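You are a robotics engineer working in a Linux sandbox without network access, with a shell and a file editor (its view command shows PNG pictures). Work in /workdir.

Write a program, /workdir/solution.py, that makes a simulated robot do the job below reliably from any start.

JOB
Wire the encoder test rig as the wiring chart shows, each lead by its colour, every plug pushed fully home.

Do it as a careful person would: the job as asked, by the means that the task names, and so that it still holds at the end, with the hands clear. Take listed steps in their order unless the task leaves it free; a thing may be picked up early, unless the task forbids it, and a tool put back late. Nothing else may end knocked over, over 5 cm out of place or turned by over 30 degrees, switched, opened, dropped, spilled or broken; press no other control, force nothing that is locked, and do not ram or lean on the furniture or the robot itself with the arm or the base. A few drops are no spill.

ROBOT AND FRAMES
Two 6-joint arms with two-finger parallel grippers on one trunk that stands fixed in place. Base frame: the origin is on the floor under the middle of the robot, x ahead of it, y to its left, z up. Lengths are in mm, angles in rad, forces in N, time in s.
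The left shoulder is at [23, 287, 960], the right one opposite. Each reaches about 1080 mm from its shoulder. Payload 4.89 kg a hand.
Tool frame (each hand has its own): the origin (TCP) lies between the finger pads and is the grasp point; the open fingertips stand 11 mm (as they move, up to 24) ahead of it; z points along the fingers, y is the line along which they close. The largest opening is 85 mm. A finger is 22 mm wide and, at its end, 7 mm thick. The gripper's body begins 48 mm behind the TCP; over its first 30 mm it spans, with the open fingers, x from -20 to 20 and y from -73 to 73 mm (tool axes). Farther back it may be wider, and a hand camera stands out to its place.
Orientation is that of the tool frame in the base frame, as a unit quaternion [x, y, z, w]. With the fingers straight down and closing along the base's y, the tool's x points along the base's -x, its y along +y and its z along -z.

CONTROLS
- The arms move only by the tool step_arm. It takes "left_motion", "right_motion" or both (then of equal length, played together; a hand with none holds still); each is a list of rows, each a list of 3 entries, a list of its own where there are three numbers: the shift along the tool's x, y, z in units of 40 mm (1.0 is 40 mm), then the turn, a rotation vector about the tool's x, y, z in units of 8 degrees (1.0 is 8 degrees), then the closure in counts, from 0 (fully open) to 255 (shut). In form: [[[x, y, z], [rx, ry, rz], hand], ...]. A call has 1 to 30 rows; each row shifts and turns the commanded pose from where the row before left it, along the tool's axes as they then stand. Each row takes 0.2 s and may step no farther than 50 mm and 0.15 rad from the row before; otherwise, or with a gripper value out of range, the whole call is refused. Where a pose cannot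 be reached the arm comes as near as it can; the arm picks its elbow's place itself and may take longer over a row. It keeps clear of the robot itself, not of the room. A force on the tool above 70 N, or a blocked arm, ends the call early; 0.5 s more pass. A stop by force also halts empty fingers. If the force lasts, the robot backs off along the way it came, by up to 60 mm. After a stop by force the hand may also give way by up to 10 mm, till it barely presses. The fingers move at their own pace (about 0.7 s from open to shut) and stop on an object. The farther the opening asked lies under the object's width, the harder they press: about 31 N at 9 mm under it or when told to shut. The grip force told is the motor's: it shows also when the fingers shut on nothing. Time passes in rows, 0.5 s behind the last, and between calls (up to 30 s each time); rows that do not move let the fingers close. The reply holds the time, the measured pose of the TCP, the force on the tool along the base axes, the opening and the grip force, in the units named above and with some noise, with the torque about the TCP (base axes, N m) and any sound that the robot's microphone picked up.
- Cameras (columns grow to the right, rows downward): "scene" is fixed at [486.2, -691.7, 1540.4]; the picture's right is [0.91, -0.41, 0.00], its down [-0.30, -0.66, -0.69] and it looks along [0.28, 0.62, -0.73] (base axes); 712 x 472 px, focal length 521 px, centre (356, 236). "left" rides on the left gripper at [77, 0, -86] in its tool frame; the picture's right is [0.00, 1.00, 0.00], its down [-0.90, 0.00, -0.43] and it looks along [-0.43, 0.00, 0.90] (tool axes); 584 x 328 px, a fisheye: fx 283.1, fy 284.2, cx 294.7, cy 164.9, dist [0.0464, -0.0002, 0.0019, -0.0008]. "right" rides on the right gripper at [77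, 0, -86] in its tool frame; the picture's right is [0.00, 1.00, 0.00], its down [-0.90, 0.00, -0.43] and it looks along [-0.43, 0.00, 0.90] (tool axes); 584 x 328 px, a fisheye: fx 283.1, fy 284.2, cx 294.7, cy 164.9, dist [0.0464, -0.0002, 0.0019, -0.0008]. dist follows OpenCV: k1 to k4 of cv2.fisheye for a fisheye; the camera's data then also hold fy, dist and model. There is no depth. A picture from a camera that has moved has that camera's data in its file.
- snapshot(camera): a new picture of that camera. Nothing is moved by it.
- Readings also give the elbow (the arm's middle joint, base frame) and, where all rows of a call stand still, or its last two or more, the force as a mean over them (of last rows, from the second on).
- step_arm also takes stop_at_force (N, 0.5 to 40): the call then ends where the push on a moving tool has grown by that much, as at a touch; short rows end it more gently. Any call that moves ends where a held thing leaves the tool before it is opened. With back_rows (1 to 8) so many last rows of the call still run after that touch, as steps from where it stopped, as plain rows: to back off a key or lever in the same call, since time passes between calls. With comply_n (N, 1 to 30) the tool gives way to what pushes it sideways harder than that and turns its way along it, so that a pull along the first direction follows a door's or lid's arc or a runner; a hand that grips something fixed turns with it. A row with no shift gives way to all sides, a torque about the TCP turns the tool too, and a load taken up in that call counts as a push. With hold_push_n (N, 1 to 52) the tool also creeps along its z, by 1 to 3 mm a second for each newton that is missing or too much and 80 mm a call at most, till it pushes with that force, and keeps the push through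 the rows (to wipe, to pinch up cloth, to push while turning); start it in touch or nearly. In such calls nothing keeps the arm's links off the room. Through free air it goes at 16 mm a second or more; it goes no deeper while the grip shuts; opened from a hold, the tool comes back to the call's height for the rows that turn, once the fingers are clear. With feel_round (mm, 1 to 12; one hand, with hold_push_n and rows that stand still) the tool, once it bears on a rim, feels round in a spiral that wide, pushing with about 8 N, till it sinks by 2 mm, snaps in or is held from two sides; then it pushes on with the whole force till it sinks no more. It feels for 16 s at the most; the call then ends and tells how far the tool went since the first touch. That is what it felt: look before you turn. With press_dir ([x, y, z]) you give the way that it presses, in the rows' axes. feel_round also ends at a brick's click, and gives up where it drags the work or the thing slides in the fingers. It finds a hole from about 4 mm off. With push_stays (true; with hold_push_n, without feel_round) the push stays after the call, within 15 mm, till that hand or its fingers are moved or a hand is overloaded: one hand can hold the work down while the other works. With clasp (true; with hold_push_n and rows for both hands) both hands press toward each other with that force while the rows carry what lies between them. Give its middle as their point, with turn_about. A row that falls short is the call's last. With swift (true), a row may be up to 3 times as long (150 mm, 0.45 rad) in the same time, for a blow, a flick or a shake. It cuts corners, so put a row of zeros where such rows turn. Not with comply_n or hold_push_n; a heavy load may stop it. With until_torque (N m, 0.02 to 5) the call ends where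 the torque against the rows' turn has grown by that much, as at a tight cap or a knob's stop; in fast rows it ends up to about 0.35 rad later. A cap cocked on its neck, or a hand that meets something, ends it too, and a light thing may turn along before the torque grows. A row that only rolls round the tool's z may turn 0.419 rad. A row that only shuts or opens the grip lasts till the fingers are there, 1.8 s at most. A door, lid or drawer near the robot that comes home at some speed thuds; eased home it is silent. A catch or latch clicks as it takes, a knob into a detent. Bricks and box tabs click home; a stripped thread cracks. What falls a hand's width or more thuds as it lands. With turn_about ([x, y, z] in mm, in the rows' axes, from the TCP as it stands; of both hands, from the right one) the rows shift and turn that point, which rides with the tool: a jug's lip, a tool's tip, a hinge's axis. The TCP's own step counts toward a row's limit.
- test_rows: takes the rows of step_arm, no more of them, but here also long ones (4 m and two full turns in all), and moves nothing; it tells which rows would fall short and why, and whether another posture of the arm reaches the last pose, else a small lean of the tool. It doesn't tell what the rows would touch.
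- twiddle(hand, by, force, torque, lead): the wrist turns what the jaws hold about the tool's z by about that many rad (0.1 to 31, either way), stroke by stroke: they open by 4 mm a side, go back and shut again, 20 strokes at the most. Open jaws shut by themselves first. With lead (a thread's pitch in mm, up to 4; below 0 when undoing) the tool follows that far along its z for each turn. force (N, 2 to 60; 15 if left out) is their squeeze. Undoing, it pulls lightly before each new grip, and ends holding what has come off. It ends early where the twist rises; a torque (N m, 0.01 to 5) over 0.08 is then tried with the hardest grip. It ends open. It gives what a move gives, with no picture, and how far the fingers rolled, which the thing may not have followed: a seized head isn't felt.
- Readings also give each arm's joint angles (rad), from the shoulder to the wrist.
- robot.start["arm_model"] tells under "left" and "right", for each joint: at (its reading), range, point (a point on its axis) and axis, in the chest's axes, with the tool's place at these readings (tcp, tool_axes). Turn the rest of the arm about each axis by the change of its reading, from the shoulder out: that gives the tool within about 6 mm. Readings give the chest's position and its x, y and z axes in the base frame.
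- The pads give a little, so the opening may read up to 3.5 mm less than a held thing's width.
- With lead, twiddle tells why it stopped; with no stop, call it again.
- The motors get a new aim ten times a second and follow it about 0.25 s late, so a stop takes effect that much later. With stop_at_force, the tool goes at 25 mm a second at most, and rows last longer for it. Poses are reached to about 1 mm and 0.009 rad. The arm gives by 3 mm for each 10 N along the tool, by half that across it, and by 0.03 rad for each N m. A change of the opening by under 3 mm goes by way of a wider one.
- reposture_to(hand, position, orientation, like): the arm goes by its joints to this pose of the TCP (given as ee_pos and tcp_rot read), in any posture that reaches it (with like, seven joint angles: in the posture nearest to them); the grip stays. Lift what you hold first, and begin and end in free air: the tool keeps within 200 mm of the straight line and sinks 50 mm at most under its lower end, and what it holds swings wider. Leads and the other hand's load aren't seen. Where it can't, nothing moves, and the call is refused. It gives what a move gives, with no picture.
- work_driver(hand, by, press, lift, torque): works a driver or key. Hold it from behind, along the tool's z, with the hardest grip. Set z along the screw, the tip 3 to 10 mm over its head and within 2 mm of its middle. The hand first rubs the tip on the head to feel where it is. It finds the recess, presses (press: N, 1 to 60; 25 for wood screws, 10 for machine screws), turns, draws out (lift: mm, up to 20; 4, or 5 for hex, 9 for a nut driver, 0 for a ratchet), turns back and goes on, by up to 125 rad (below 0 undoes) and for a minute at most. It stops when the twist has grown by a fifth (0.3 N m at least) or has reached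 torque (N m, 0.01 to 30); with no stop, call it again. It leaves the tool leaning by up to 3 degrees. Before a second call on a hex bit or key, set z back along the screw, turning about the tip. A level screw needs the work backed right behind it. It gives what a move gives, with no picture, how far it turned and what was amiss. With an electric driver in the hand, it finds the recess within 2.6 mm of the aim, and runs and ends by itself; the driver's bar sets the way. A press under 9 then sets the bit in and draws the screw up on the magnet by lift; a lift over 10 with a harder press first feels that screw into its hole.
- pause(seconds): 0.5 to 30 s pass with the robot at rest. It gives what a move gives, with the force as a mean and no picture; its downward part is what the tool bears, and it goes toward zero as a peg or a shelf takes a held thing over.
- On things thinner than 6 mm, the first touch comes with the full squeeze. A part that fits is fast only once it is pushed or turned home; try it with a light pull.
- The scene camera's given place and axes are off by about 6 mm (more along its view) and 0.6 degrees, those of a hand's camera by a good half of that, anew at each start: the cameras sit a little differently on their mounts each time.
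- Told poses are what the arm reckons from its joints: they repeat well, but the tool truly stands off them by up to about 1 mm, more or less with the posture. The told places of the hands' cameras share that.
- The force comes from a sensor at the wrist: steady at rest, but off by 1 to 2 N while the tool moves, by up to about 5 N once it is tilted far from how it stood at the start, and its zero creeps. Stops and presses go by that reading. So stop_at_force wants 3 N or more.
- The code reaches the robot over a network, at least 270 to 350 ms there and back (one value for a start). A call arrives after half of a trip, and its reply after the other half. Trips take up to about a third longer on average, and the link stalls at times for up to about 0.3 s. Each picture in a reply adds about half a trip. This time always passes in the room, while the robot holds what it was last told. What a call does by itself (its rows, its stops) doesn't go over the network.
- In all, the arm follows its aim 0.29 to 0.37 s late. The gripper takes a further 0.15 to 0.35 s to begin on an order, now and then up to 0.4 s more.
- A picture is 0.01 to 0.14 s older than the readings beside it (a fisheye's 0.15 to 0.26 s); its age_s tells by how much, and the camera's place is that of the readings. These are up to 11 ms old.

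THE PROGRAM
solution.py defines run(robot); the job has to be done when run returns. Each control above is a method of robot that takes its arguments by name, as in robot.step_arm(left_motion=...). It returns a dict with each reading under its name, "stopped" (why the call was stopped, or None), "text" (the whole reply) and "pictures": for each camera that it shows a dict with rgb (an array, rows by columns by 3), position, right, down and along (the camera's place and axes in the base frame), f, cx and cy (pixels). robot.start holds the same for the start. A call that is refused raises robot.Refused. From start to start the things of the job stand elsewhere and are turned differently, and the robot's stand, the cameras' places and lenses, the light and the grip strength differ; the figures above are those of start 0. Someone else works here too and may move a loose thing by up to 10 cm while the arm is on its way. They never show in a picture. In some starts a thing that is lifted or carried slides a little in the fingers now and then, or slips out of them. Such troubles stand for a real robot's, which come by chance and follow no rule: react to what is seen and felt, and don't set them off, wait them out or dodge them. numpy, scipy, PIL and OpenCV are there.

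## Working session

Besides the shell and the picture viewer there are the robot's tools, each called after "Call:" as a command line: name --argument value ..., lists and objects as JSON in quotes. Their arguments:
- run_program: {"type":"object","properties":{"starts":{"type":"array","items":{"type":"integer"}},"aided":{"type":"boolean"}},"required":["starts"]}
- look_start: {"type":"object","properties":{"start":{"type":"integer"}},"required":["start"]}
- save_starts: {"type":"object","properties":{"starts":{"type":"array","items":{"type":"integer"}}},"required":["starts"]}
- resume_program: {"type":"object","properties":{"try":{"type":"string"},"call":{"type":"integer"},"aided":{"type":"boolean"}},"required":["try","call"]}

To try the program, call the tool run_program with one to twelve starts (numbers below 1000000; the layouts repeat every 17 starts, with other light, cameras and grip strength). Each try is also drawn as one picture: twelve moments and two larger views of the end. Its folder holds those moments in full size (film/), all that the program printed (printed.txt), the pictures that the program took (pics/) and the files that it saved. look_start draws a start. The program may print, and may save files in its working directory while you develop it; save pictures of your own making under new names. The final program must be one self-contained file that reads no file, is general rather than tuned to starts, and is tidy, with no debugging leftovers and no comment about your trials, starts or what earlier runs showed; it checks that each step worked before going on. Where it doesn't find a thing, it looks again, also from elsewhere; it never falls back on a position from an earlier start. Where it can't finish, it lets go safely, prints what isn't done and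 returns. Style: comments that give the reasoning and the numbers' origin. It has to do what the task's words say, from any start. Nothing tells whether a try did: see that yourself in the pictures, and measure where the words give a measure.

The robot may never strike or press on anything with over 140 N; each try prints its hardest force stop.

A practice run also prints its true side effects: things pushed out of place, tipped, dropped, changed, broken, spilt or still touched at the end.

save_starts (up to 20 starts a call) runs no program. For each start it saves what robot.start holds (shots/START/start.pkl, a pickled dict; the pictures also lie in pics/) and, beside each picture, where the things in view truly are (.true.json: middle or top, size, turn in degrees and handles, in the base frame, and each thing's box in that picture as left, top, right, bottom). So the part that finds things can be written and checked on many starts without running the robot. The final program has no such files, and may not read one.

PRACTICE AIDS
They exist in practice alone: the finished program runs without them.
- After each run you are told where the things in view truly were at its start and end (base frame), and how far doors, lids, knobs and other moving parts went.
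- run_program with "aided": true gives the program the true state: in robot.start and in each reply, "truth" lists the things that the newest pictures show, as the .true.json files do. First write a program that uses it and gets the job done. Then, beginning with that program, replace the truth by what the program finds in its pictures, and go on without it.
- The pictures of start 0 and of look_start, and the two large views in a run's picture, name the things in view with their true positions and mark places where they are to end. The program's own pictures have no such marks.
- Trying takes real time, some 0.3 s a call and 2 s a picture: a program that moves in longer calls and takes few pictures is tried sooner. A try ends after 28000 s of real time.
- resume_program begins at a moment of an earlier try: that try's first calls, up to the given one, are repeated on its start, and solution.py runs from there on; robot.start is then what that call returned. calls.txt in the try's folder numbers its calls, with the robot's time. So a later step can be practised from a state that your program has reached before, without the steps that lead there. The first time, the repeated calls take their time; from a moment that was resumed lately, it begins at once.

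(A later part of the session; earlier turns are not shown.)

```bash
cd /workdir && sed -n 1,420p src/c_job.py
```

```text
Grip = namedtuple("Grip", "tilt opening width")
TO_INSERT = Grip(TILT, 17.5, 12.0)
BY_BODY = Grip(0.0, 17.5, 12.0)
BY_CABLE = Grip(0.0, 11.0, 4.0)
STRIP = 205.0
OUTLINE = np.array([[-45.0, -30, -14, 0, 14, 28], [0] * 6])


class Plug:
    def __init__(self, sheet, colour, pose):
        self.colour, self.pose, self.y = colour, pose, pose[1]
        self.cable = sheet.trace(colour, pose)
        self.blockers = sheet.blockers(colour, pose, TO_INSERT)
        self.free = not self.blockers
        path = ndimage.zoom(np.vstack([pose, self.cable])[:, :2], (5, 1), order=1)
        own = sheet.at(sheet.layer(colour), path)
        cover = {c: (sheet.at(sheet.layer(c), path) - own) * sheet.at(sheet.spread(sheet.sure[c], 7), path) for c in COLOURS}
        self.under = {c: int(np.argmax(v > 0.35) / 5) for c, v in cover.items() if v.max() > 0.35}


class Job:
    def __init__(self, robot):
        self.hands = [Hand(robot, "left"), Hand(robot, "right")]
        self.active = None
        self.wiring = None
        self.seated = set()
        self.tries = Counter()
        self.spoilt = []

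    # ---- Moving about

    def rest(self, hand):
        legs = [(np.r_[hand.place[:2], max(hand.place[2], 900)], None),
                (np.array([520.0, hand.sign * 450, 1000]), hand_axes(0, 0))]
        hand.travel(legs, rest=0)

    def take_turn(self, hand):
        if self.active is not hand:
            self.rest(self.hands[hand is self.hands[0]])
            self.active = hand

    def approach(self, hand, place, axes, opening):
        self.take_turn(hand)
        clear = self.table + 115
        if hand.place[2] < clear - 10:
            hand.go(np.r_[hand.place[:2], clear], rest=0)
        legs = [(np.r_[place[:2], clear], axes)] if place[2] < clear else []
        hand.travel(legs + [(np.array(place, float), axes)], opening=opening, rest=2)
        return np.linalg.norm(hand.place - place) < 5

    def hand_to_carry(self, start, start_axes, goal, goal_axes):
        for hand in self.hands_for((start[1] + goal[1]) / 2):
            self.take_turn(hand)
            if hand.reaches([(start + 90 * UP, start_axes), (start, None), (goal, goal_axes)]):
                return hand
        return None

    def hands_for(self, y):
        favour = 50 * self.active.sign if self.active else 0
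        return self.hands if y + favour > 0 else self.hands[::-1]

    def depth(self, point):
        return self.middle[0] - point[0]

    def socket_y(self, j):
        return self.middle[1] + ROW[j]

    def in_sight(self, view, points):
        low = np.array([self.middle[0] - 5, self.socket_y(-1) - 35, self.table - 10])
        high = np.array([self.middle[0] + 200, self.socket_y(0) + 35, self.table + BOX_HEIGHT + 5])
        ray = points - view.place + 1e-6
        a, b = (low - view.place) / ray, (high - view.place) / ray
        hidden = np.minimum(a, b).max(-1) < np.minimum(np.maximum(a, b).min(-1), 1)
        return ~hidden & (points[..., 0] > self.edge + 4)

    def clears_boxes(self, pose, grip):
        corners = [(x, y, z) for s in (1, -1) for x, y, z in
                   [(11, s * 18, 24), (-11, s * 18, 24), (-16, s * 40, -25), (16, s * 62, -52), (-16, s * 62, -52),
                    (100, s * 30, -66)]]
        points = self.grip_place(pose, grip, self.table) + np.array(corners) @ hand_axes(pose[2], grip.tilt).T
        return np.all((points[:, 0] < self.middle[0] - 6) | (points[:, 2] > self.table + BOX_HEIGHT + 12))

    @staticmethod
    def grip_place(pose, grip, table):
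        back = (tip_drop(grip.tilt) - 6) * np.tan(grip.tilt) + 3
        return np.r_[pose[:2], table + tip_drop(grip.tilt)] - back * heading(pose[2])

    # ---- Surveying

    def survey(self):
        views = []
        for x, y, tilt in [(600, 200, 0.35), (560, 230, 0.55), (680, 200, 0.25)]:
            for hand in self.hands:
                hand.go(np.array([x, hand.sign * y, 1000.0]), hand_axes(0, tilt), opening=85, rest=2)
                views.append(hand.look())
            self.middle = find_row(views)
            if self.middle is not None:
                break
        else:
            return "the instruments were not found"
        self.table = self.middle[2] - SOCKET_HEIGHT
        self.sheet = None
        for hand in self.hands:
            if not any(self.gauge(hand, n) for n in range(3)):
                return "the %s camera could not be matched to the sockets" % hand.side
            self.middle, self.table = hand.sockets.mean(0), hand.table
            for back, aside, tilt in [(90, 30, 1.0), (120, 0, 0.9), (70, 60, 1.1)]:
                if self.wiring is None:
                    dbg_tag('chart')  #DBG
                    self.approach(hand, self.middle + [-back, hand.sign * aside, 230], hand_axes(0, tilt), 85)
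                    self.wiring = read_chart(hand.look(), self.middle)
            self.overview(self.middle[1] + hand.sign * 200, hand)
        return None if self.wiring else "the wiring chart could not be read"

    def gauge(self, hand, attempt):
        dbg_tag('cal')  #DBG
        centre = self.middle + [0, hand.sign * (130 + 20 * attempt), 0]
        views = []
        for offset, yaw, tilt in [((-150, 0, 130), 0, 0.3), ((-70, 80, 85), 0, TILT), ((-70, -80, 85), 0, TILT),
                                  ((-70, 0, 85), 0.7, TILT), ((-70, 0, 85), -0.7, TILT), ((-90, 0, 85), 0, 0.7),
                                  ((-80, 0, 85), 0, -0.1)]:
            self.approach(hand, centre + offset, hand_axes(yaw, tilt), 85)
            views.append(hand.look())
        sheet = Sheet(centre[:2] - [130, 150], centre[:2] + [-5, 150], self.table + 4, 1.0)
        for view in views[::-1]:
            sheet.paint(view, True)
        room = ndimage.distance_transform_edt((sheet.maps.max(0) < 0.65) & (sheet.seen > 0))
        spots = [centre + [-d, y, 0] for d in (35, 60, 90) for y in range(-100, 101, 10)]
        spot = max(spots, key=lambda p: min(sheet.at(room, p)[0], 28) - np.linalg.norm(p - centre) / 40)
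        self.approach(hand, spot + 25 * UP, hand_axes(), 13)
        touched = not hand.go(spot - 20 * UP, step=3, stop_at_force=4)
        touch = hand.place - tip_drop(TILT) * UP
        hand.go(hand.place + 20 * UP, rest=2)
        dbg_tag('gap')  #DBG
        state = calibrate(views, hand.look(), self.middle, touch) if touched else None
        if state is None or abs(touch[2] - self.table) > 6 - 3.5 * (self.sheet is not None) + attempt:
            return False
        hand.fix, hand.sockets, hand.table = state[:6], row_points(state[6:]), touch[2]
        return True

    def overview(self, y, hand=None, offset=(-130, 0, 275), tilt=-0.12):
        hand = hand or self.hands_for(y)[0]
        dbg_tag('top')  #DBG
        self.approach(hand, np.array([self.middle[0], y, self.table]) + offset, hand_axes(0, tilt), 85)
        view = hand.look()
        if self.sheet is None:
            self.edge = find_edge(view, self.middle)
            dbg('edge', self.middle[0] - self.edge)  #DBG
            self.sheet = Sheet((self.edge + 5, self.middle[1] - 540), self.middle[:2] + [70, 540], self.table + 6, 1.0)
        aside = np.abs(self.sheet.points[..., 1] - y)
        wanted = (aside < 300) | ((aside < 380) & (self.sheet.seen == 0))
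        self.sheet.paint(view, wanted & self.in_sight(view, self.sheet.points))
        self.viewed = y

    def loose_plugs(self):
        leads = {}
        for colour, sockets in self.wiring.items():
            wanted = len(set(sockets) - self.seated)
            poses = [p for _, p in self.sheet.plugs(colour, 0.68 if self.tries["search", colour] < 2 else 0.5) if abs(p[1] - self.middle[1]) < 450 and not any(
                self.depth(p) < 35 and abs(p[1] - self.socket_y(j)) < 30 for j in self.seated & set(sockets))] if wanted else []
            leads[colour] = sorted((Plug(self.sheet, colour, p) for p in poses[:wanted]), key=lambda p: -p.y)
            for plug in leads[colour]:
                plug.free &= not self.is_spoilt(plug.pose)
        dbg_map(self, sum(leads.values(), []))  #DBG
        return {c: plugs for c, plugs in leads.items() if set(self.wiring[c]) - self.seated}

    def is_spoilt(self, pose):
        return any(np.linalg.norm(pose[:2] - p[:2]) < 9 for p in self.spoilt)

    def search(self, colour):
        y = np.mean([self.socket_y(j) for j in self.wiring[colour]])
        n = self.tries["search", colour] = self.tries["search", colour] + 1
        dbg('SEARCH', colour, n)  #DBG
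        if n % 3 == 1:
            self.overview(y, offset=(-30, 0, 190), tilt=0)
        else:
            for aside in ((-250, 250, 0) if n % 3 == 2 else (330, 110, -110, -330)):
                self.overview(self.middle[1] + aside, offset=(-130 - 15 * (n % 2), 0, 250))

    # ---- Planning

    def first_end(self, colour, plugs):
        free = [j for j in self.wiring[colour] if j not in self.seated]
        if len(plugs) == 1:
            return plugs[0], min(free, key=lambda j: abs(self.socket_y(j) - plugs[0].y))
        options = []
        for plug, other, j, side in zip(plugs, plugs[::-1], free, (1, -1)):
            aside = side * (self.socket_y(j) - other.y)
            if aside > 40 and np.hypot(aside, self.depth(other.pose) - 37) < 280:
                options.append((abs(aside - 130) + 300 * (not plug.free), j, plug))
        return min(options)[:0:-1] if options else None

    def stepping(self, colour, plugs):
        ys = [self.socket_y(j) for j in self.wiring[colour]]
        return (plugs[0], ys[1] + 125) if sum(ys) > plugs[0].y + plugs[1].y else (plugs[1], ys[0] - 125)

    def in_front(self, plugs):
        return any(self.depth(p.pose) < 178 for p in plugs)

    def hinders(self, colour, plugs, other, others):
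        if not self.in_front(others) or self.tries["draw", other] >= 5:
            return False
        high, low = (self.socket_y(j) for j in self.wiring[colour])
        points = np.vstack([np.vstack([placed(p.pose, OUTLINE[:, :5]), p.cable[:, :2]]) for p in others])
        inside = (points[:, 1] > low - 20) & (points[:, 1] < high + 20)
        return (np.any(inside & (self.middle[0] - points[:, 0] < 192 - 0.29 * (high - low)))
                or any(other in p.under or other in p.blockers for p in plugs))

    def next_lead(self, leads):
        started = [c for c in leads if set(self.wiring[c]) & self.seated]
        hindered = {(a, b) for a, b in itertools.permutations(leads, 2) if self.hinders(a, leads[a], b, leads[b])}
        drawing = {c: 1 + 0.6 * any(p.under for p in leads[c]) for c in leads}
        awkward, way = Counter(), {}
        for a, plugs in leads.items():
            way[a] = abs(np.mean([p.y for p in plugs]) - np.mean([self.socket_y(j) for j in self.wiring[a]]))
            for b in set(leads) - {a}:
                awkward[a, b] += 2 * any(b in p.blockers or p.under.get(b, 99) < 10 for p in plugs) * (not self.in_front(leads[b]))
                if len(plugs) == 2 and way[a] > 100:
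                    plug, y = self.stepping(a, plugs)
                    awkward[a, b] += 0.7 * any(min(y, plug.y) - 30 < p.y < max(y, plug.y) + 30 for p in leads[b])

        def cost(order):
            pairs = list(itertools.combinations(order, 2))
            return (sum(drawing[b] for b in {b for a, b in pairs if (a, b) in hindered})
                    + sum(awkward[pair] for pair in pairs)
                    + sum(n * (10 * (c in started) + 0.3 * (c == self.current) - way[c] / 2000 - 3 * (self.tries["fail", c] // 4))
                          for n, c in enumerate(order)))

        order = min(itertools.permutations(leads), key=cost)
        dbg('  order', order, round(cost(order), 2), sorted(hindered))  #DBG
        return order[0], [b for b in order if (order[0], b) in hindered]

    def work_on(self, colour, obstacles, leads):
        everything = sum(leads.values(), [])
        for plug in everything:
            if plug.pose[0] < self.edge + 35 and self.tries["rescue", plug.colour] < 3:
                self.tries["rescue", plug.colour] += 1
                return self.shift(plug, leads, plug.y)
        if obstacles:
            other = min(obstacles, key=lambda c: sum(b in p.under for p in leads[c] for b in obstacles))
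            return self.draw_back(max(leads[other], key=lambda p: p.pose[0]), leads)
        plugs = leads[colour]
        wired = {c for c, js in self.wiring.items() if set(js) & self.seated} - {colour}
        for plug in plugs:
            if wired & set(plug.under) and self.in_front([plug]) and self.tries["draw", colour] < 6:
                return self.draw_back(plug, leads)
        choice = self.first_end(colour, plugs)
        if choice is None:
            plug, y = self.stepping(colour, plugs)
            return self.shift(plug, leads, y)
        plug, j = choice
        if plug.free and self.clears_boxes(plug.pose, TO_INSERT):
            hand = self.hand_to_carry(self.grip_place(plug.pose, TO_INSERT, self.table), hand_axes(plug.pose[2]),
                                      self.middle + [-15, ROW[j], 20], hand_axes())
            if hand:
                return self.connect(hand, plug, j)
        return self.shift(plug, leads, plug.y + np.clip(self.socket_y(j) - plug.y, -50, 50), stay=True)

    # ---- Moving leads on the bench

    def crowding(self, colour):
        room = ndimage.distance_transform_edt(self.sheet.others(colour) < 0.6)
        return lambda pose: (26 - self.sheet.at(room, np.maximum(placed(pose, OUTLINE), self.sheet.low))).clip(0) @ [0.3, 0.6, 1, 1, 1, 0.4]

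    def pinches(self, plug):
        own = self.sheet.at(self.sheet.layer(plug.colour), plug.cable)
        return [k for k, pose in enumerate(plug.cable)
                if 4 <= k < len(own) - 2 and own[k - 2:k + 3].min() > 0.4 and pose[0] > self.edge + 18
                and abs(wrap(plug.cable[k + 2, 2] - plug.cable[k - 2, 2])) < 0.8
                and not self.is_spoilt(pose) and self.clears_boxes(self.easy(pose), BY_CABLE)
                and not self.sheet.blockers(plug.colour, pose, BY_CABLE)]

    @staticmethod
    def easy(pose, turn=0.0):
        return np.r_[pose[:2], wrap(2 * pose[2] + turn) / 2 - turn / 2]

    def draw_back(self, plug, leads):
        colour = plug.colour
        self.tries["draw", colour] += 1
        plugs, pinches = leads[colour], self.pinches(plug)
        if not pinches:
            return self.shift(plug, leads, plug.y, pinching=False)
        best = 29 if len(plugs) == 2 else max([3, *plug.under.values()]) + 4
        k = min(pinches, key=lambda k: abs(k - best))
        moved = plugs if k >= 20 else [plug]
        distance = max(STRIP - self.depth(plug.pose), 25)
        for other in plugs:
            distance = min(distance, (other.pose[0] - self.edge - 45) / (1 if other in moved else 0.35))
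        distance = max(distance, 15)
        crowding = self.crowding(colour)
        towards = np.sign(np.mean([self.socket_y(j) for j in self.wiring[colour]]) - np.mean([p.y for p in plugs]))
        ys = np.concatenate([p.cable[:, 1] for p in moved])

        def in_wake(aside):
            return [p for c in leads if c != colour for p in leads[c] if p.pose[0] < plug.pose[0]
                    and ys.min() + min(aside, 0) - 12 < p.y < ys.max() + max(aside, 0) + 12]

        aside = min(np.linspace(-0.5, 0.5, 11) * distance, key=lambda a: (
            sum(crowding(p.pose + [-distance, 0.8 * a, 0]) for p in moved) + 25 * len(in_wake(a)) - 0.15 * towards * a
            + 100 * any(abs(p.y + a - self.middle[1]) > max(380, abs(p.y - self.middle[1])) for p in moved)))
        allowed = min([distance] + [max(p.pose[0] - self.edge - 25, 20) for p in in_wake(aside)])
        dbg('DRAW', colour, plug.pose, 'k', k, 'by', distance, aside, allowed)  #DBG
        pose = self.easy(plug.cable[k])
        return self.transfer(colour, pose, BY_CABLE, pose + np.array([-distance, aside, 0]) * allowed / distance, 11)

    def shift(self, plug, leads, y, stay=False, pinching=True):
        colour = plug.colour
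        ends = [p.pose[:2] for p in leads[colour] if p is not plug]
        anchor = [(self.middle[0] - 14, self.socket_y(j)) for j in self.wiring[colour] if j in self.seated]
        partner = np.array((ends + anchor + [plug.pose[:2]])[0])
        if plug.free and self.clears_boxes(self.easy(plug.pose), BY_BODY):
            grip, held = BY_BODY, plug.pose
        else:
            pinches = self.pinches(plug) if pinching else []
            if not pinches:
                return self.make_room(plug, leads)
            if pinches[0] > 12 and self.in_front([plug]):
                return self.draw_back(plug, leads)
            grip, held = BY_CABLE, plug.cable[pinches[0]]
        crowding = self.crowding(colour)
        wish = np.array([self.middle[0] - (np.clip(self.depth(plug.pose), 110, STRIP) if stay else STRIP - 5), y])
        side = np.sign(plug.y - partner[1])

        def pose_at(d, y):
            return np.array([self.middle[0] - d, y, np.clip((y - partner[1]) / 400, -0.7, 0.7)])

        def cost(pose):
            span = np.linalg.norm(pose[:2] - partner)
            return (crowding(pose) + 0.1 * abs(pose[0] - wish[0]) + 0.25 * abs(pose[1] - wish[1])
                    + max(0, span - (255 if anchor else 400)) * 3 + max(0, 45 - side * (pose[1] - partner[1]))
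                    + max(0, abs(pose[1] - self.middle[1]) - 380) * 3
                    + 40 * (stay and np.linalg.norm(pose[:2] - plug.pose[:2]) < 20))

        target = min((pose_at(d, y + dy) for d in range(90, 226, 15) for dy in range(-100, 101, 10)), key=cost)
        turn = wrap(target[2] - plug.pose[2])
        start = self.easy(held, turn)
        goal = np.r_[placed(np.r_[target[:2], turn], held[:2] - plug.pose[:2]), start[2] + turn]
        dbg('SHIFT', colour, plug.pose, 'to', target, 'wish', wish, grip, 'cost', cost(target))  #DBG
        return self.transfer(colour, start, grip, goal, 28, reverse=abs(wrap(start[2] - held[2])) > 1)

    def make_room(self, plug, leads):
        dbg('NUDGE', plug.colour)  #DBG
        self.spoilt.clear()
        others = [p for c in [*plug.blockers, *plug.under, plug.colour] for p in leads.get(c, [])
                  if p is not plug and p.free and self.clears_boxes(self.easy(p.pose), BY_BODY)]
        if not others:
            return False
        self.tries["room"] += 1
        other = others[self.tries["room"] % len(others)]
        return self.shift(other, leads, other.y + 70 * np.sign(other.y - plug.y), stay=True)

    def transfer(self, colour, start, grip, goal, lift, reverse=False):
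        place, target = (self.grip_place(p, grip, self.table) for p in (start, goal))
        axes = hand_axes(goal[2], 0)
        hand = self.hand_to_carry(place, hand_axes(start[2], 0), target, axes)
        if hand is None or self.grasp(hand, colour, start, grip, reverse) is None:
            self.spoilt.append(start)
            return False
        target[2] = level = hand.place[2]
        hand.travel([(hand.place + lift * UP, None), (target + lift * UP, axes)], step=10, rest=0, stop_at_force=10)
        hand.go(np.r_[hand.place[:2], level + 0.5], step=4, rest=0, stop_at_force=4)
        self.release(hand, grip)
        self.spoilt.clear()
        return True

    def grasp(self, hand, colour, pose, grip, reverse=False):
        dbg_tag('near ' + colour)  #DBG
        above = self.grip_place(pose, grip, hand.table) + 68 * UP
        if not self.approach(hand, above, hand_axes(pose[2], grip.tilt), grip.opening):
            return None
        sheet = Sheet(pose[:2] - 60, pose[:2] + 60, hand.table + grip.width / 2, 0.5)
        view = hand.look()
        sheet.paint(view, self.in_sight(view, sheet.points))
        flip = np.array([0, 0, np.pi * reverse])
        score, found = sheet.fit_cable(colour, pose) if grip is BY_CABLE else sheet.fit_plug(colour, pose + flip)
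        found[2] = pose[2] + wrap(2 * (found[2] - pose[2])) / 2
        blockers = [c for c in sheet.blockers(colour, found, grip) if self.sheet.at(self.sheet.spread(self.sheet.sure[c], 30), found)]
        dbg('  near', round(score, 2), found - pose, blockers)  #DBG
        self.sheet.forget(colour, pose, 30)
        if score < (0.4 if grip is BY_CABLE else 0.72) or np.linalg.norm(found[:2] - pose[:2]) > 15 or blockers:
            return None
        place = self.grip_place(found, grip, hand.table)
        hand.go(place + 22 * UP, hand_axes(found[2], grip.tilt))
        hand.travel([(place + 17 * UP, hand_axes(found[2], grip.tilt)), (place - 4 * UP, None)], step=3, stop_at_force=4)
        dbg('  touch', round(hand.place[2] - place[2], 2))  #DBG
        if hand.place[2] - place[2] < 1.5:
            hand.go(hand.place + 0.5 * UP, opening=0, rest=3)
            if grip.width - 3.2 < hand.opening < grip.width + 1.2:
                self.sheet.forget(colour, pose, 250)
                return hand.axes.T @ (np.r_[found[:2], hand.place[2] - 0.3 - tip_drop(grip.tilt) + 6] - hand.place) * [1, 0, 1]
        dbg('  BADGRIP', hand.opening)  #DBG
        self.release(hand, grip)
        return None

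    def release(self, hand, grip):
        hand.grip(grip.opening + 1)
        hand.go(hand.place + 30 * UP, step=15, rest=0)

    # ---- Plugging in

    def connect(self, hand, plug, j):
        dbg('CONNECT', plug.colour, SOCKETS[j], hand.side, plug.pose)  #DBG
        self.spoilt.append(plug.pose)
        held = self.grasp(hand, plug.colour, plug.pose, TO_INSERT)
        if held is None:
            return False
        origin, origin_axes = hand.place, hand.axes
        mouth = hand.sockets[j] - 28 * FORWARD - hand_axes() @ held
        clear = np.array([max(origin[0], self.middle[0] - 160), origin[1], origin[2] + 40])
        arrived = hand.travel([(origin + 15 * UP, None), (clear, None), (mouth + [-28, 0, 28], hand_axes()),
                               (mouth - 6 * FORWARD, None)], step=12, rest=2, stop_at_force=10)
        if arrived and hand.opening > 10 and self.insert(hand, j, mouth):
            self.seated.add(j)
            self.spoilt.clear()
            self.release(hand, TO_INSERT)
            return True
        dbg('  FAILED', arrived, hand.opening)  #DBG
        if hand.opening > 10:
            hand.travel([(hand.place + [-25, 0, 20], None), (clear, origin_axes), (origin + 15 * UP, None)],
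                        step=12, rest=0, stop_at_force=10)
```

```bash
cd /workdir && sed -n 421,1000p src/c_job.py
```

```text
            hand.go(np.r_[hand.place[:2], origin[2]], step=4, rest=0, stop_at_force=4)
        self.release(hand, TO_INSERT)
        return False

    def insert(self, hand, j, mouth):
        dbg_tag('mouth')  #DBG
        view = hand.look()
        rings = [(s, find_ring(view, s, 4)) for s in hand.sockets if abs(s[1] - mouth[1]) < 125]
        errors = [ring[1] - s[1] for s, ring in rings if ring is not None]
        dbg('  rings', np.array(errors))  #DBG
        mouth = mouth + [0, np.median(errors) if errors else 0, 0]
        for dy, dz in [(0, 0), (0, 2.3), (0, 4.6), (0, -2.3), (2, 1.2), (-2, 1.2), (2, -1.2), (-2, -1.2), (0, 6.9)]:
            aim = mouth + [0, dy, dz]
            hand.go(aim - 4 * FORWARD, hand_axes(), step=6)
            hand.travel([(aim - 2.5 * FORWARD, hand_axes()), (aim + 24 * FORWARD, None)], step=3, stop_at_force=13)
            snapped = "snap" in hand.heard
            dbg('  depth', hand.place - mouth, snapped)  #DBG
            if hand.opening < 10:
                return False
            if snapped or (hand.place[0] - mouth[0] > 4 and self.is_caught(hand)):
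                snapped |= self.push_home(hand)
                dbg('  depth2', hand.place - mouth, snapped)  #DBG
                if not snapped:
                    hand.grip(TO_INSERT.opening)
                    hand.go(np.r_[hand.place[0], mouth[1:]], hand_axes(), opening=0, rest=3)
                    if hand.opening > 10:
                        self.push_home(hand)
                    dbg('  REGRIP depth2', hand.place - mouth, hand.opening, "snap" in hand.heard)  #DBG
                return hand.opening > 10
            hand.go(np.r_[mouth[0] - 4, hand.place[1:]], step=6, rest=0)
        return False

    @staticmethod
    def is_caught(hand):
        before = hand.place
        caught = not hand.go(before + [0, 3.5, 0], step=1, stop_at_force=4)
        dbg('  CAUGHT', caught, hand.place - before)  #DBG
        hand.go(before)
        return caught

    @staticmethod
    def push_home(hand):
        hand.go(hand.place + 14 * FORWARD, step=2, stop_at_force=15)
        return "snap" in hand.heard

    def inspect(self):
        faults = []
        colours = {j: c for c, js in self.wiring.items() for j in js}
        for group in ([0, 1, 2], [3, 4, 5, 6], [7, 8, 9], [10, 11, 12, 13])[::self.active.sign]:
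            doubtful = self.seated.intersection(group)
            for back, aside in [(12, 0), (40, 25), (-10, -25)]:
                if not doubtful:
                    break
                y = np.mean([self.socket_y(j) for j in doubtful]) + aside
                hand = self.hands_for(y)[0]
                dbg_tag('check')  #DBG
                self.approach(hand, np.array([self.middle[0] - back, y, self.table + 135]), hand_axes(0, 0), 85)
                view = hand.look()
                sheet = Sheet((self.middle[0] - 90, y - 130), (self.middle[0], y + 130), hand.table + SOCKET_HEIGHT, 0.5)
                sheet.paint(view, sheet.points[..., 0] < self.middle[0] - 15)
                for j in sorted(doubtful):
                    x, y, _ = hand.sockets[j] - 15 * FORWARD
                    score, pose = max((sheet.fit_plug(colours[j], (x - out, y, 0)) for out in (0, 7)), key=lambda f: f[0])
                    dbg('  check', SOCKETS[j], colours[j], round(score, 2), 'proud', round(x - pose[0], 2), 'aside', round(pose[1] - y, 2), round(np.degrees(pose[2])))  #DBG
                    if score > 0.65 and abs(pose[1] - y) < 4 and x - pose[0] < 16:
                        doubtful.remove(j)
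                        if x - pose[0] > 2:
                            faults.append((j, x - pose[0]))
                    elif find_ring(view, hand.sockets[j], 3) is not None:
                        doubtful.remove(j)
                        faults.append((j, None))
        return faults

    def mend(self, j, proud):
        dbg('MEND', j, proud)  #DBG
        if proud is None:
            self.seated.remove(j)
            self.overview(self.socket_y(j))
            return
        hand = self.hands_for(self.socket_y(j))[0]
        x, y, z = hand.sockets[j]
        place = self.grip_place((x - 15 - proud, y, 0), TO_INSERT, z - 6)
        self.approach(hand, place + 30 * UP, hand_axes(), TO_INSERT.opening)
        if hand.go(place, step=3, stop_at_force=4):
            hand.go(hand.place, opening=0, rest=3)
            if 10 < hand.opening < 14:
                hand.go(hand.place + (proud + 10) * FORWARD, step=2, stop_at_force=15)
        self.release(hand, TO_INSERT)

    # ---- The whole job

    def wire(self):
        self.current = None
        for _ in range(90):
            leads = self.loose_plugs()
            lost = [c for c, plugs in leads.items() if len(plugs) < len(set(self.wiring[c]) - self.seated)
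                    and self.tries["search", c] < 3]
            if lost:
                self.search(lost[0])
                continue
            leads = {c: plugs for c, plugs in leads.items() if plugs and self.tries["fail", c] < 12}
            if not leads:
                return
            self.current, obstacles = self.next_lead(leads)
            ys = [p.y for p in leads[self.current]] + [self.socket_y(j) for j in self.wiring[self.current]]
            centre = (min(ys) + max(ys)) / 2
            if abs(centre - self.viewed) < 110:
                if not self.work_on(self.current, obstacles, leads):
                    self.tries["fail", self.current] += 1
                if not set(self.wiring[self.current]) - self.seated:
                    centre = (centre + self.viewed) / 2
            self.overview(centre)

    def complete(self):
        trouble = self.survey()
        if trouble:
            return trouble
        self.wire()
        faults = self.inspect()
        for _ in range(3):
            if faults:
                for j, proud in faults:
                    self.mend(j, proud)
                self.wire()
                faults = self.inspect()
        home = self.seated - {j for j, _ in faults}
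        missing = ["%s in %s" % (c, SOCKETS[j]) for c, js in self.wiring.items() for j in js if j not in home]
        return missing and "these plugs are not home: " + ", ".join(missing)

    def finish(self):
        for hand in self.hands:
            if hand.closure == 255:
                hand.go(np.r_[hand.place[:2], self.table + TIP_AHEAD], step=4, rest=0, stop_at_force=4)
                self.release(hand, TO_INSERT)
            self.rest(hand)


def run(robot):
    job = Job(robot)
    try:
        trouble = job.complete()
    except robot.Refused as refusal:
        trouble = "the robot refused a move (%s)" % refusal
    job.finish()
    print("Not done: " + trouble if trouble else "All twelve plugs are home.")
```

```bash
cd /workdir && ls runs | tail -30; cat story.sh; cat summ.sh; ./story.sh runs/013*5114* 230
```

```text
010_start1713
010_start1716
011_start3400
011_start3402
011_start3404
011_start3409
012_start3401
012_start3403
012_start3405
012_start3406
012_start3407
012_start3408
012_start3410
012_start3412
012_start3413
012_start3415
012_start3416
012_start3421
013_start5101
013_start5102
013_start5103
013_start5104
013_start5105
013_start5106
013_start5109
013_start5110
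013_start5111
013_start5113
013_start5114
013_start5116
#!/bin/sh
grep -v "^    go\|^    view\|chart\|order\|calib\|  check\|rings" $1/log.txt | sed 's/\[(.*//' | tr '\n' ' ' | sed 's/  map/\nmap/g' | tr -s ' ' | sed 's/Grip(tilt=0.0, opening=//; s/\(\.[0-9]\)[0-9]\{3,\}/\1/g' | cut -c1-${2:-260}
#!/bin/sh
for d in "$@"; do echo "== $d maps $(ls $d/map* 2>/dev/null | wc -l) draws $(grep -c DRAW $d/log.txt) shifts $(grep -c SHIFT $d/log.txt) connects $(grep -c CONNECT $d/log.txt) depth $(grep -c 'depth ' $d/log.txt) calib $(grep -c calib $d/log.txt) proud $(grep '  check' $d/log.txt | awk '{print $6}' | sort -g | sed -n '1p;$p' | tr '\n' ' ') minscore $(grep '  check' $d/log.txt | awk '{print $4}' | sort -g | head -1)";  grep "FAIL\|REGRIP\|CAUGHT\|BAD\|SEARCH\|NUDGE\|REACH\|MEND\|depth.*False" $d/log.txt | cut -c1-170; awk '/  near/ && ($2<0.8 || $0 !~ /\[\]$/) {print}' $d/log.txt | tr -s ' ' | tr '\n' ';'; echo; done
edge 283.0 
map 0 DRAW black [768.41 -80.13 0.31] k 29 by 134.2 40.2 134.2 near 0.74 [ 0.71 0.71 -0.12] [] touch 0.26 
map 1 CONNECT white GND right [ 782.25 -151.2 -0.18] near 0.92 [ 0.86 -0.79 -0.02] [] touch 0.0 depth [16.08 -0.09 -0.57] True depth2 [16.08 0.11 -0.67] True 
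map 2 CONNECT white COM right [ 766.86 -232.78 -0.47] near 0.92 [ 0.71 -0.28 0. ] [] touch 0.0 depth [14.64 -0.45 -0.27] True depth2 [14.64 -0.35 -0.27] True 
map 3 
map 4 DRAW yellow [731.17 306.59 0.04] k 29 by 96.9 -38.7 96.9 near 0.87 [ 0.47 0.18 -0.06] [] touch 0.16 
map 5 CONNECT red IN left [732. 258.69 0.24] near 0.93 [0.97 0.34 0. ] [] touch -0.1 depth [16.14 -0.15 -0.7 ] True depth2 [16.34 -0.15 -0.7 ] True 
map 6 DRAW green [733.12 125.39 -0.79] k 29 by 87.6 -8.7 87.6 near 0.79 [0. 0. 0.06] [] touch 0.06 
map 7 DRAW green [662.11 161.54 -0.83] k 17 by 27.9 -13.9 27.9 near 0.81 [-0.16 -0.99 0.06] [] touch 0.26 
map 8 DRAW red [669.53 169.14 -0.34] k 13 by 35.3 0.0 35.3 near 0.94 [ 1.49 0.15 -0.18] ['green'] 
map 9 DRAW red [669.56 169.09 -0.34] k 15 by 35.3 -17.6 35.3 near 0.95 [ 1. -0.05 -0.06] [] touch 0.26 
map 10 SHIFT red [609.2 230.13 2.4 ] to [629.18 170.67 -0.33] wish [634.18 190.67] 11.0, width=4.0) cost 5.5 near 0.95 [0.36 0.35 0.06] ['red'] 
map 11 SHIFT red [609.18 230.18 2.39] to [629.18 180.67 -0.31] wish [634.18 190.67] 11.0, width=4.0) cost 4.9 near 0.59 [1.83 1.7 0.24] ['red'] 
map 12 SHIFT red [609.14 230.45 2.38] to [629.18 180.67 -0.31] wish [634.18 190.67] 11.0, width=4.0) cost 4.8 near 0.71 [-8.96 0.87 -0.12] ['red'] 
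map 13 SHIFT red [609.42 230.62 2.39] to [629.18 180.67 -0.31] wish [634.18 190.67] 11.0, width=4.0) cost 4.7 near 0.98 [-7.99 0.36 0.06] ['green'] 
map 14 SHIFT red [609.32 230.42 2.39] to [629.18 180.67 -0.31] wish [634.18 190.67] 11.0, width=4.0) cost 5.3 near 0.99 [-8.48 0.62 0.06] ['green'] 
map 15 SHIFT red [609.19 230.2 2.4 ] to [629.18 180.67 -0.31] wish [634.18 190.67] 11.0, width=4.0) cost 4.9 near 1.0 [-7.44 0.94 0.12] [] touch 2.96 BADGRIP 11.5 
map 16 NUDGE red SHIFT green [622.03 85.58 -0.36] to [659.18 15.58 -0.48] wish [634.18 15.58] 17.5, width=12.0) cost 2.5 near 0.92 [0.24 0.16 0.02] [] touch 0.36 
map 17 NUDGE red SHIFT green [659.04 17.62 -0.54] to [689.18 -52.38 -0.65] wish [659.04 -52.38] 17.5, width=12.0) cost 3.0 near 0.92 [ 0.25 -0.04 0.03] [] touch 0.16 
map 18 CONNECT red +5V left [610.5 218.92 2.93] near 0.9 [ 0.18 0.13 -0.03] [] touch 0.0 depth [14.2 -0.08 -0.62] True depth2 [14.2 0.02 -0.62] True 
map 19 
map 20 SEARCH green 1 
map 21 DRAW green [814.11 181.76 -0.17] k 31 by 82.8 -16.5 28.1 near 0.88 [ 0.43 -0.25 -0.12] [] touch 0.16 
map 22 SEARCH green 2 
map 23 CONNECT black 0V left [611.01 -7.86 -0.15] near 0.93 [-0.83 -0.12 -0. ] [] touch 0.1 depth [14.3 -0.39 -0.29] True depth2 [14.4 -0.39 -0.29] True 
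map 24 CONNECT black V- left [650.46 -86.43 -1.51] near 0.81 [ 0.33 -0.03 -0.01] [] touch -0.1 depth [13.38 -0.19 -0.26] True depth2 [13.38 -0.19 -0.16] True 
map 25 SHIFT green [683.68 -27.54 -1.1 ] to [ 644.18 -135.33 -0.7 ] wish [ 639.18 -135.33] 17.5, width=12.0) cost 0.9 near 0.92 [-0.62 -0.54 -0. ] [] touch 0.16 
map 26 SHIFT green [783.37 158.72 0.73] to [644.18 108.72 0.64] wish [729.18 108.72] 11.0, width=4.0) cost 8.5 near 0.93 [ 1.76 -1.78 0.06] ['black'] 
map 27 DRAW green [783.05 157.17 0.73] k 29 by 79.2 -7.9 79.2 near 0.87 [0. 0. 0.] [] touch 0.46 
map 28 SHIFT green [720.63 131.7 0.56] to [749.18 81.7 0.51] wish [720.63 81.7 ] 11.0, width=4.0) cost 2.8 near 0.8 [-0.56 0.83 -0.06] [] touch 0.06 
map 29 SHIFT green [700.98 116.95 0.62] to [749.18 66.95 0.47] wish [700.98 66.95] 11.0, width=4.0) cost 6.8 near 0.86 [0. 0. 0.] [] touch 1.86 BADGRIP 10.7 
map 30 SHIFT green [701. 116.62 0.62] to [749.18 66.62 0.47] wish [701. 66.62] 11.0, width=4.0) cost 6.6 near 0.85 [ 0. 0. -0.06] [] touch 0.26 
map 31 SHIFT green [717.73 90.19 0.96] to [749.18 60.19 0.46] wish [717.73 40.19] 11.0, width=4.0) cost 10.0 near 0.86 [ 0. 0. -0.06] [] touch 0.06 
map 32 SHIFT green [716.82 95.22 1.24] to [614.18 45.22 0.42] wish [716.82 45.22] 11.0, width=4.0) cost 10.2 near 0.79 [ 0. 0. -0.12] [] touch 0.06 
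map 33 CONNECT green A left [614.19 42.22 0.18] near 0.92 [ 0.91 -0.11 -0. ] [] touch 0.2 depth [14.4 -0.45 0.15] True depth2 [14.5 -0.35 0.05] True 
map 34 CONNECT green CH1 right [ 673.11 -121.32 -0.54] near 0.92 [ 0.65 -0.4 0. ] [] touch -0.1 depth [14.77 -0.07 -0.3 ] True depth2 [14.97 -0.07 -0.2 ] True 
map 35 
map 36 SHIFT yellow [631.93 286.99 0.26] to [629.18 129.17 -0.62] wish [639.18 129.17] 17.5, width=12.0) cost 1.0 near 0.93 [ 0.49 0.16 -0.01] [] touch 0.16 
map 37 CONNECT yellow OUT left [617.37 374.91 0.56] near 0.93 [ 0.46 0.08 -0.01] [] touch 0.2 depth [12.35 -0.37 -0.41] False CAUGHT True [0. 0.2 0. ] depth2 [12.55 -0.47 -0.31] False REGRIP depth2 [13.75 -0.07 0.09] 12.6 False 
map 38 CONNECT yellow V+ left [632.76 129.52 -1.37] near 0.93 [ 0.07 -0.13 0.01] [] touch 0.0 depth [13.88 0.24 0.05] True depth2 [14.08 0.24 0.35] True 
map 39 
map 40 SHIFT blue [ 769.1 -319.8 0.13] to [644.18 -88.33 0.7 ] wish [639.18 -88.33] 17.5, width=12.0) cost 0.5 near 0.93 [0.64 0.06 0.01] [] touch 0.16 
map 41 CONNECT blue CH2 right [ 734.91 -341.35 -0.67] near 0.93 [ 0.74 -0.74 -0. ] [] touch -0.1 depth [15.1 -0.24 -0.62] True depth2 [15.1 -0.14 -0.62] True 
map 42 CONNECT blue B right [646.09 -86.24 1.28] near 0.93 [ 0.91 0.52 -0.01] [] touch 0.1 depth [15.88 -0.05 -0.79] True depth2 [15.98 -0.05 -0.69] True 
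map 43 [] MEND 1 3.1 
map 44 [] MEND 1 3.0 MEND 7 2.0 MEND 8 2.0 MEND 9 2.2 
map 45 [] MEND 1 4.0 
map 46 [] 
```

```bash
cd /workdir && ./story.sh runs/013*5106* 230; cat mont.py; cat t9.py; cat ds.py
```

```text
edge 284.0 
map 0 DRAW black [ 809.61 -145.29 0.16] k 29 by 124.5 24.9 124.5 near 0.75 [ 0.81 0.59 -0.12] [] touch -0.14 
map 1 CONNECT white GND right [ 836.12 -189.35 -0.05] near 0.92 [ 0.2 -0.45 -0.01] [] touch -0.2 depth [16.43 0.01 -0.61] True depth2 [16.63 0.01 -0.51] True 
map 2 CONNECT white COM right [ 832.36 -272.68 -0.33] near 0.92 [-0.24 0.07 -0. ] [] touch 0.1 depth [15.52 -0.23 -0.5 ] True depth2 [15.52 -0.13 -0.5 ] True 
map 3 
map 4 DRAW red [744.36 43.95 0.17] k 20 by 59.2 -5.9 59.2 near 0.91 [ 0. 0. -0.06] [] touch -0.14 
map 5 SHIFT green [794.25 -17.53 -0.27] to [ 680.1 -195.23 -0.65] wish [ 690.1 -185.23] 17.5, width=12.0) cost 5.9 near 0.92 [ 0.18 -0.18 -0.01] [] touch -0.04 
map 6 CONNECT green A right [807.15 47.01 0.53] near 0.92 [ 0.47 0.38 -0.01] [] touch 0.0 depth [15.24 0.38 -0.84] True depth2 [15.44 0.38 -0.74] True 
map 7 DRAW red [726.85 -53.17 -0.38] k 17 by 41.7 20.8 41.7 near 0.93 [0. 0. 0.] [] touch -0.04 
map 8 SHIFT green [ 667.15 -169.43 -1.36] to [ 680.1 -219.43 -0.4 ] wish [ 685.1 -219.43] 11.0, width=4.0) cost 0.5 near 0.89 [ 0.99 0.17 -0.06] [] touch -0.04 
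map 9 SHIFT green [ 631.26 -232.21 -1.39] to [ 695.1 -232.21 -0.43] wish [ 690.1 -232.21] 17.5, width=12.0) cost 2.4 near 0.92 [ 0.4 -0.81 -0.01] [] touch -0.14 
map 10 SEARCH black 1 
map 11 SEARCH black 2 
map 12 SEARCH black 3 
map 13 
map 14 DRAW red [ 714.89 -117.87 -0.55] k 10 by 29.7 14.8 29.7 near 0.94 [0.18 0.47 0. ] [] touch -0.24 
map 15 CONNECT green CH1 right [ 696.74 -205.94 -0.66] near 0.92 [ 0.55 -0.63 -0.01] [] touch -0.1 depth [11.53 0.01 -0.34] False CAUGHT True [0. 0.2 0. ] depth2 [15.93 0.11 -0.84] True 
map 16 
map 17 CONNECT yellow OUT left [794.46 247.71 0.14] near 0.93 [ 1.19 0.89 -0.01] [] touch 0.1 depth [16.51 0.41 -0.62] True depth2 [16.91 0.41 -0.62] True 
map 18 CONNECT yellow V+ left [813.68 156.96 0.18] near 0.93 [ 0.95 0.97 -0. ] [] touch 0.0 depth [15.21 -0.3 -0.73] True depth2 [15.31 -0.4 -0.63] True 
map 19 SHIFT red [683.04 94.66 0.98] to [695.1 235.77 0.7 ] wish [690.1 265.77] 17.5, width=12.0) cost 8.0 near 0.93 [ 0.16 1.31 -0. ] [] touch -0.04 
map 20 SHIFT red [764.11 -98.93 -1.1 ] to [710.1 -48.93 -0.6 ] wish [764.11 -48.93] 11.0, width=4.0) cost 5.4 near 0.95 [0.88 0.48 0. ] [] touch 0.16 
map 21 CONNECT red +5V left [708.67 -49.5 -0.74] near 0.93 [0.9 0.65 0.01] [] touch 0.2 depth [15.94 -0.36 -0.34] True depth2 [16.34 -0.36 -0.44] True 
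map 22 CONNECT red IN left [767.28 195.5 0.15] near 0.93 [ 0.81 1.07 -0.01] [] touch 0.1 depth [14.95 0.51 0.11] True depth2 [15.35 0.61 -0.19] True 
map 23 
map 24 SHIFT black [ 688.46 -159.25 -0.22] to [ 680.1 -109.25 0.12] wish [ 688.46 -109.25] 11.0, width=4.0) cost 45.8 near 0.82 [0.11 0.49 0.06] [] touch -0.14 
map 25 SHIFT black [ 677.55 -105.54 0.23] to [680.1 -55.54 0.21] wish [685.1 -55.54] 11.0, width=4.0) cost 0.5 near 0.8 [-1.09 -1.03 0.06] [] touch -0.04 
map 26 SHIFT black [683.39 -56.51 0.09] to [680.1 -6.51 0.22] wish [685.1 -6.51] 11.0, width=4.0) cost 0.5 near 0.86 [-0.41 -0.28 0.06] [] touch -0.04 
map 27 SHIFT black [681.48 -11.45 0.08] to [680.1 38.55 0.22] wish [685.1 38.55] 11.0, width=4.0) cost 0.5 near 0.84 [-0.39 -0.31 0. ] [] touch -0.04 
map 28 CONNECT black V- right [681.62 -0.31 -0.88] near 0.85 [-0.22 -0.16 -0.02] [] touch 0.1 depth [15.07 -0.32 -0.56] True depth2 [15.17 -0.32 -0.66] True 
map 29 SHIFT black [792.23 30.93 1.76] to [695.1 68.77 0.23] wish [780.1 68.77] 11.0, width=4.0) cost 8.5 near 0.77 [-6.49 -0.35 -0.18] [] touch 0.06 
map 30 SHIFT black [738.5 30.15 1.44] to [695.1 68.77 0.23] wish [738.5 68.77] 11.0, width=4.0) cost 4.3 near 0.71 [-0.99 0.11 0. ] [] touch -0.04 
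map 31 CONNECT black 0V left [647.62 43.12 1.57] near 0.85 [-0.88 -1.33 0.12] [] touch 0.2 depth [ 2.07 -0.11 0.54] False depth [6.77 0.29 3.14] False CAUGHT True [0. 0.2 0. ] depth2 [ 7.37 -0.01 3.04] False REGRIP depth2 [16.67 -
map 32 
map 33 SHIFT blue [ 817.26 -336.48 0.54] to [ 695.1 -138.23 0.68] wish [ 690.1 -138.23] 17.5, width=12.0) cost 0.5 near 0.93 [-0.15 0.58 0.01] [] touch -0.24 
map 34 CONNECT blue CH2 right [ 815.75 -366.02 -0.49] near 0.93 [ 0.1 0.3 -0. ] [] touch -0.1 depth [15.19 -0.53 -0.47] True depth2 [16.39 -0.43 -0.97] True 
map 35 CONNECT blue B right [ 699. -135.57 1.27] near 0.93 [-0.08 0.48 -0.01] [] touch -0.2 depth [14.54 -0.14 -0.8 ] True depth2 [14.54 -0.24 -0.8 ] True 
map 36 [] 
import cv2, numpy as np, sys
def mont(files, cols, scale=1.0, labels=None):
    ims=[cv2.imread(f) if isinstance(f,str) else f for f in files]
    ims=[cv2.resize(i,None,fx=scale,fy=scale,interpolation=cv2.INTER_CUBIC if scale>1 else cv2.INTER_AREA) for i in ims]
    h=max(i.shape[0] for i in ims); w=max(i.shape[1] for i in ims)
    rows=(len(ims)+cols-1)//cols
    o=np.zeros((rows*h,cols*w,3),np.uint8)
    for k,i in enumerate(ims):
        r,c=divmod(k,cols); o[r*h:r*h+i.shape[0],c*w:c*w+i.shape[1]]=i
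        cv2.putText(o,str(labels[k] if labels else k),(c*w+4,r*h+18),0,0.6,(0,0,255),2)
    return o
if __name__=='__main__':
    out,cols,scale=sys.argv[1],int(sys.argv[2]),float(sys.argv[3])
    import os
    cv2.imwrite(out,mont(sys.argv[4:],cols,scale,[os.path.basename(f)[:-4] for f in sys.argv[4:]]))
import ds,glob,numpy as np,pickle,time,sys
from mont import mont
def dbg(*a): pass
exec(open('src/a_base.py').read()); exec(open('src/b_see.py').read())
np.set_printoptions(suppress=True,precision=2,linewidth=200)
PAL=np.float32([[0,0,255],[0,220,255],[0,255,0],[255,120,0],[255,0,255],[255,255,255]])
def draw(sh,found,traces=[]):
    a=np.uint8(np.clip(np.tensordot(sh.maps,PAL,(0,0))+30*sh.seen[...,None],0,255)); b=np.uint8(sh.rgb[...,::-1]).copy()
    for c,s,p in found:
        q=((placed(p,(np.array([-14,14,28,14,-14.]),np.array([6,6,0,-6,-6.])))-sh.low)/sh.grain)[:,::-1]
        cv2.polylines(b,[np.int32(q*16)],True,(0,255,255),1,cv2.LINE_AA,4); cv2.putText(b,'%s%.2f'%(c[0],s),tuple(np.int32(q[2])),0,.4,(0,0,200))
    for t in traces:
        for q in t: cv2.circle(b,tuple(np.int32(((q[:2]-sh.low)/sh.grain)[::-1]*16).tolist()),16,(255,0,255),-1,cv2.LINE_AA,4)
    return np.hstack([b,a])
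def tp(v):
    out=[]
    for t in v['truth'] or []:
        if 'plug' in t['name']:
            yaw=wrap(np.radians(t['yaw']+90)); out.append((t['name'].split()[0],np.r_[t['centre'][:2]-3*heading(yaw)[:2],yaw],t['centre'][2]))
    return out
def mkview(v): return View(v['pic'],(v['place'],v['axes'],v['opening']),v['fix'])
import pickle,glob,cv2,numpy as np,os
def load(run):
    V=pickle.load(open(f'{run}/views.pkl','rb'))
    fs=[f for f in sorted(glob.glob(f'{run}/pics/*.png'),key=lambda f:int(os.path.basename(f).split('_')[0])) if not os.path.basename(f).startswith('000') and 'scene' not in f]
    for v,f in zip(V,fs): v['file']=f; v['pic']['rgb']=cv2.imread(f)[...,::-1].copy()
    return V[:len(fs)]
```

```bash
cd /workdir && R=runs/013_start5114; python3 mont.py v/a.png 6 0.62 $R/map00.jpg $R/map03.jpg $R/map04.jpg $R/map05.jpg $R/map06.jpg $R/map07.jpg $R/map08.jpg $R/map09.jpg $R/map10.jpg $R/map16.jpg $R/map18.jpg $R/map19.jpg; python3 -c "
import cv2;print(cv2.imread('$R/map00.jpg').shape)"; python3 mont.py v/b.png 2 0.9 $R/map04.jpg $R/map05.jpg $R/map06.jpg $R/map07.jpg $R/map08.jpg $R/map10.jpg; grep "order\|  map" $R/log.txt | sed -n 5,22p | cut -c1-900
```

```text
(348, 1080, 3)
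  map 2 [('red', [732.0, 259.0], 14, 'free', {}), ('red', [752.0, 177.0], 13, 'free', {}), ('yellow', [729.0, 391.0], 2, 'free', {}), ('yellow', [732.0, 307.0], 2, 'free', {}), ('green', [730.0, 124.0], -27, 'free', {'red': 27}), ('green', [688.0, 51.0], -28, 'free', {}), ('blue', [769.0, -320.0], 7, 'free', {}), ('blue', [781.0, -403.0], 7, 'free', {}), ('black', [610.0, -8.0], -9, 'free', {}), ('black', [636.0, -89.0], -6, 'free', {}), ('white', [767.0, -233.0], -27, 'free', {})]
  order ('white', 'red', 'green', 'black', 'yellow', 'blue') 0.36 [('black', 'green'), ('blue', 'white'), ('green', 'red'), ('green', 'white'), ('red', 'yellow'), ('yellow', 'green'), ('yellow', 'red')]
  map 3 [('red', [732.0, 259.0], 14, 'free', {}), ('red', [752.0, 177.0], 13, 'free', {}), ('yellow', [729.0, 391.0], 2, 'free', {}), ('yellow', [732.0, 307.0], 2, 'free', {}), ('green', [730.0, 124.0], -28, 'free', {'red': 27}), ('green', [688.0, 51.0], -28, 'free', {}), ('blue', [769.0, -320.0], 7, 'free', {}), ('blue', [780.0, -404.0], 7, 'free', {}), ('black', [610.0, -8.0], -9, 'free', {}), ('black', [636.0, -90.0], -6, 'free', {})]
  order ('red', 'green', 'black', 'yellow', 'blue') 0.74 [('black', 'green'), ('green', 'red'), ('red', 'yellow'), ('yellow', 'green'), ('yellow', 'red')]
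  map 4 [('red', [732.0, 259.0], 14, 'free', {}), ('red', [752.0, 177.0], 13, 'free', {}), ('yellow', [729.0, 391.0], 2, 'free', {}), ('yellow', [731.0, 307.0], 2, 'free', {}), ('green', [732.0, 121.0], -30, 'free', {'red': 28}), ('green', [690.0, 49.0], -30, 'free', {}), ('blue', [769.0, -320.0], 7, 'free', {}), ('blue', [780.0, -404.0], 7, 'free', {}), ('black', [611.0, -6.0], -9, 'free', {}), ('black', [636.0, -90.0], -6, 'free', {})]
  order ('red', 'green', 'black', 'yellow', 'blue') 0.74 [('black', 'green'), ('green', 'red'), ('red', 'yellow'), ('yellow', 'green'), ('yellow', 'red')]
  map 5 [('red', [732.0, 259.0], 14, 'free', {}), ('red', [752.0, 177.0], 13, 'free', {}), ('yellow', [617.0, 377.0], 12, 'free', {}), ('yellow', [632.0, 287.0], 15, 'free', {}), ('green', [732.0, 122.0], -29, 'free', {'red': 28}), ('green', [690.0, 49.0], -31, 'free', {}), ('blue', [769.0, -320.0], 7, 'free', {}), ('blue', [780.0, -404.0], 7, 'free', {}), ('black', [611.0, -6.0], -10, 'free', {}), ('black', [636.0, -90.0], -6, 'free', {})]
  order ('red', 'green', 'black', 'yellow', 'blue') -0.24 [('black', 'green'), ('green', 'red'), ('yellow', 'green'), ('yellow', 'red')]
  map 6 [('red', [764.0, 166.0], 1, 'free', {'green': 12}), ('yellow', [617.0, 377.0], 12, 'free', {}), ('yellow', [632.0, 287.0], 15, 'free', {}), ('green', [733.0, 125.0], -45, 'free', {'red': 17}), ('green', [690.0, 50.0], -35, 'free', {}), ('blue', [769.0, -320.0], 7, 'free', {}), ('blue', [780.0, -404.0], 7, 'free', {}), ('black', [611.0, -6.0], -9, 'free', {}), ('black', [636.0, -90.0], -6, 'free', {})]
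  order ('red', 'black', 'green', 'yellow', 'blue') 1.33 [('black', 'green'), ('green', 'red'), ('red', 'green'), ('yellow', 'green'), ('yellow', 'red')]
  map 7 [('red', [688.0, 168.0], -16, 'BLK', {'green': 6}), ('yellow', [617.0, 377.0], 12, 'free', {}), ('yellow', [632.0, 287.0], 14, 'BLK', {}), ('green', [662.0, 162.0], -48, 'BLK', {'red': 8}), ('green', [621.0, 85.0], -16, 'free', {}), ('blue', [769.0, -320.0], 7, 'free', {}), ('blue', [780.0, -404.0], 7, 'free', {}), ('black', [612.0, -6.0], -10, 'free', {}), ('black', [636.0, -90.0], -6, 'free', {})]
  order ('red', 'black', 'green', 'yellow', 'blue') 1.3 [('green', 'red'), ('red', 'green'), ('yellow', 'red')]
  map 8 [('red', [670.0, 169.0], -20, 'BLK', {'green': 6}), ('yellow', [617.0, 377.0], 12, 'free', {}), ('yellow', [632.0, 287.0], 15, 'BLK', {}), ('green', [643.0, 164.0], -51, 'BLK', {'red': 4, 'yellow': 27}), ('green', [621.0, 85.0], -19, 'free', {}), ('blue', [769.0, -320.0], 7, 'free', {}), ('blue', [780.0, -404.0], 7, 'free', {}), ('black', [611.0, -6.0], -10, 'free', {}), ('black', [636.0, -90.0], -6, 'free', {})]
  order ('red', 'black', 'green', 'yellow', 'blue') 1.7 [('green', 'red'), ('yellow', 'red')]
  map 9 [('red', [670.0, 169.0], -20, 'BLK', {'green': 6}), ('yellow', [617.0, 377.0], 12, 'free', {}), ('yellow', [632.0, 287.0], 15, 'BLK', {}), ('green', [643.0, 164.0], -51, 'BLK', {'red': 5}), ('green', [622.0, 85.0], -19, 'free', {}), ('blue', [769.0, -320.0], 7, 'free', {}), ('blue', [780.0, -404.0], 7, 'free', {}), ('black', [611.0, -6.0], -10, 'free', {}), ('black', [636.0, -90.0], -6, 'free', {})]
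  order ('red', 'black', 'green', 'yellow', 'blue') 1.7 [('green', 'red'), ('yellow', 'red')]
  map 10 [('red', [609.0, 230.0], 137, 'BLK', {}), ('yellow', [617.0, 377.0], 12, 'free', {}), ('yellow', [632.0, 287.0], 15, 'free', {}), ('green', [656.0, 212.0], -5, 'BLK', {}), ('green', [622.0, 86.0], -21, 'free', {}), ('blue', [769.0, -320.0], 7, 'free', {}), ('blue', [780.0, -404.0], 7, 'free', {}), ('black', [612.0, -7.0], -10, 'free', {}), ('black', [636.0, -90.0], -6, 'free', {})]
  order ('red', 'black', 'green', 'yellow', 'blue') 1.67 []
```

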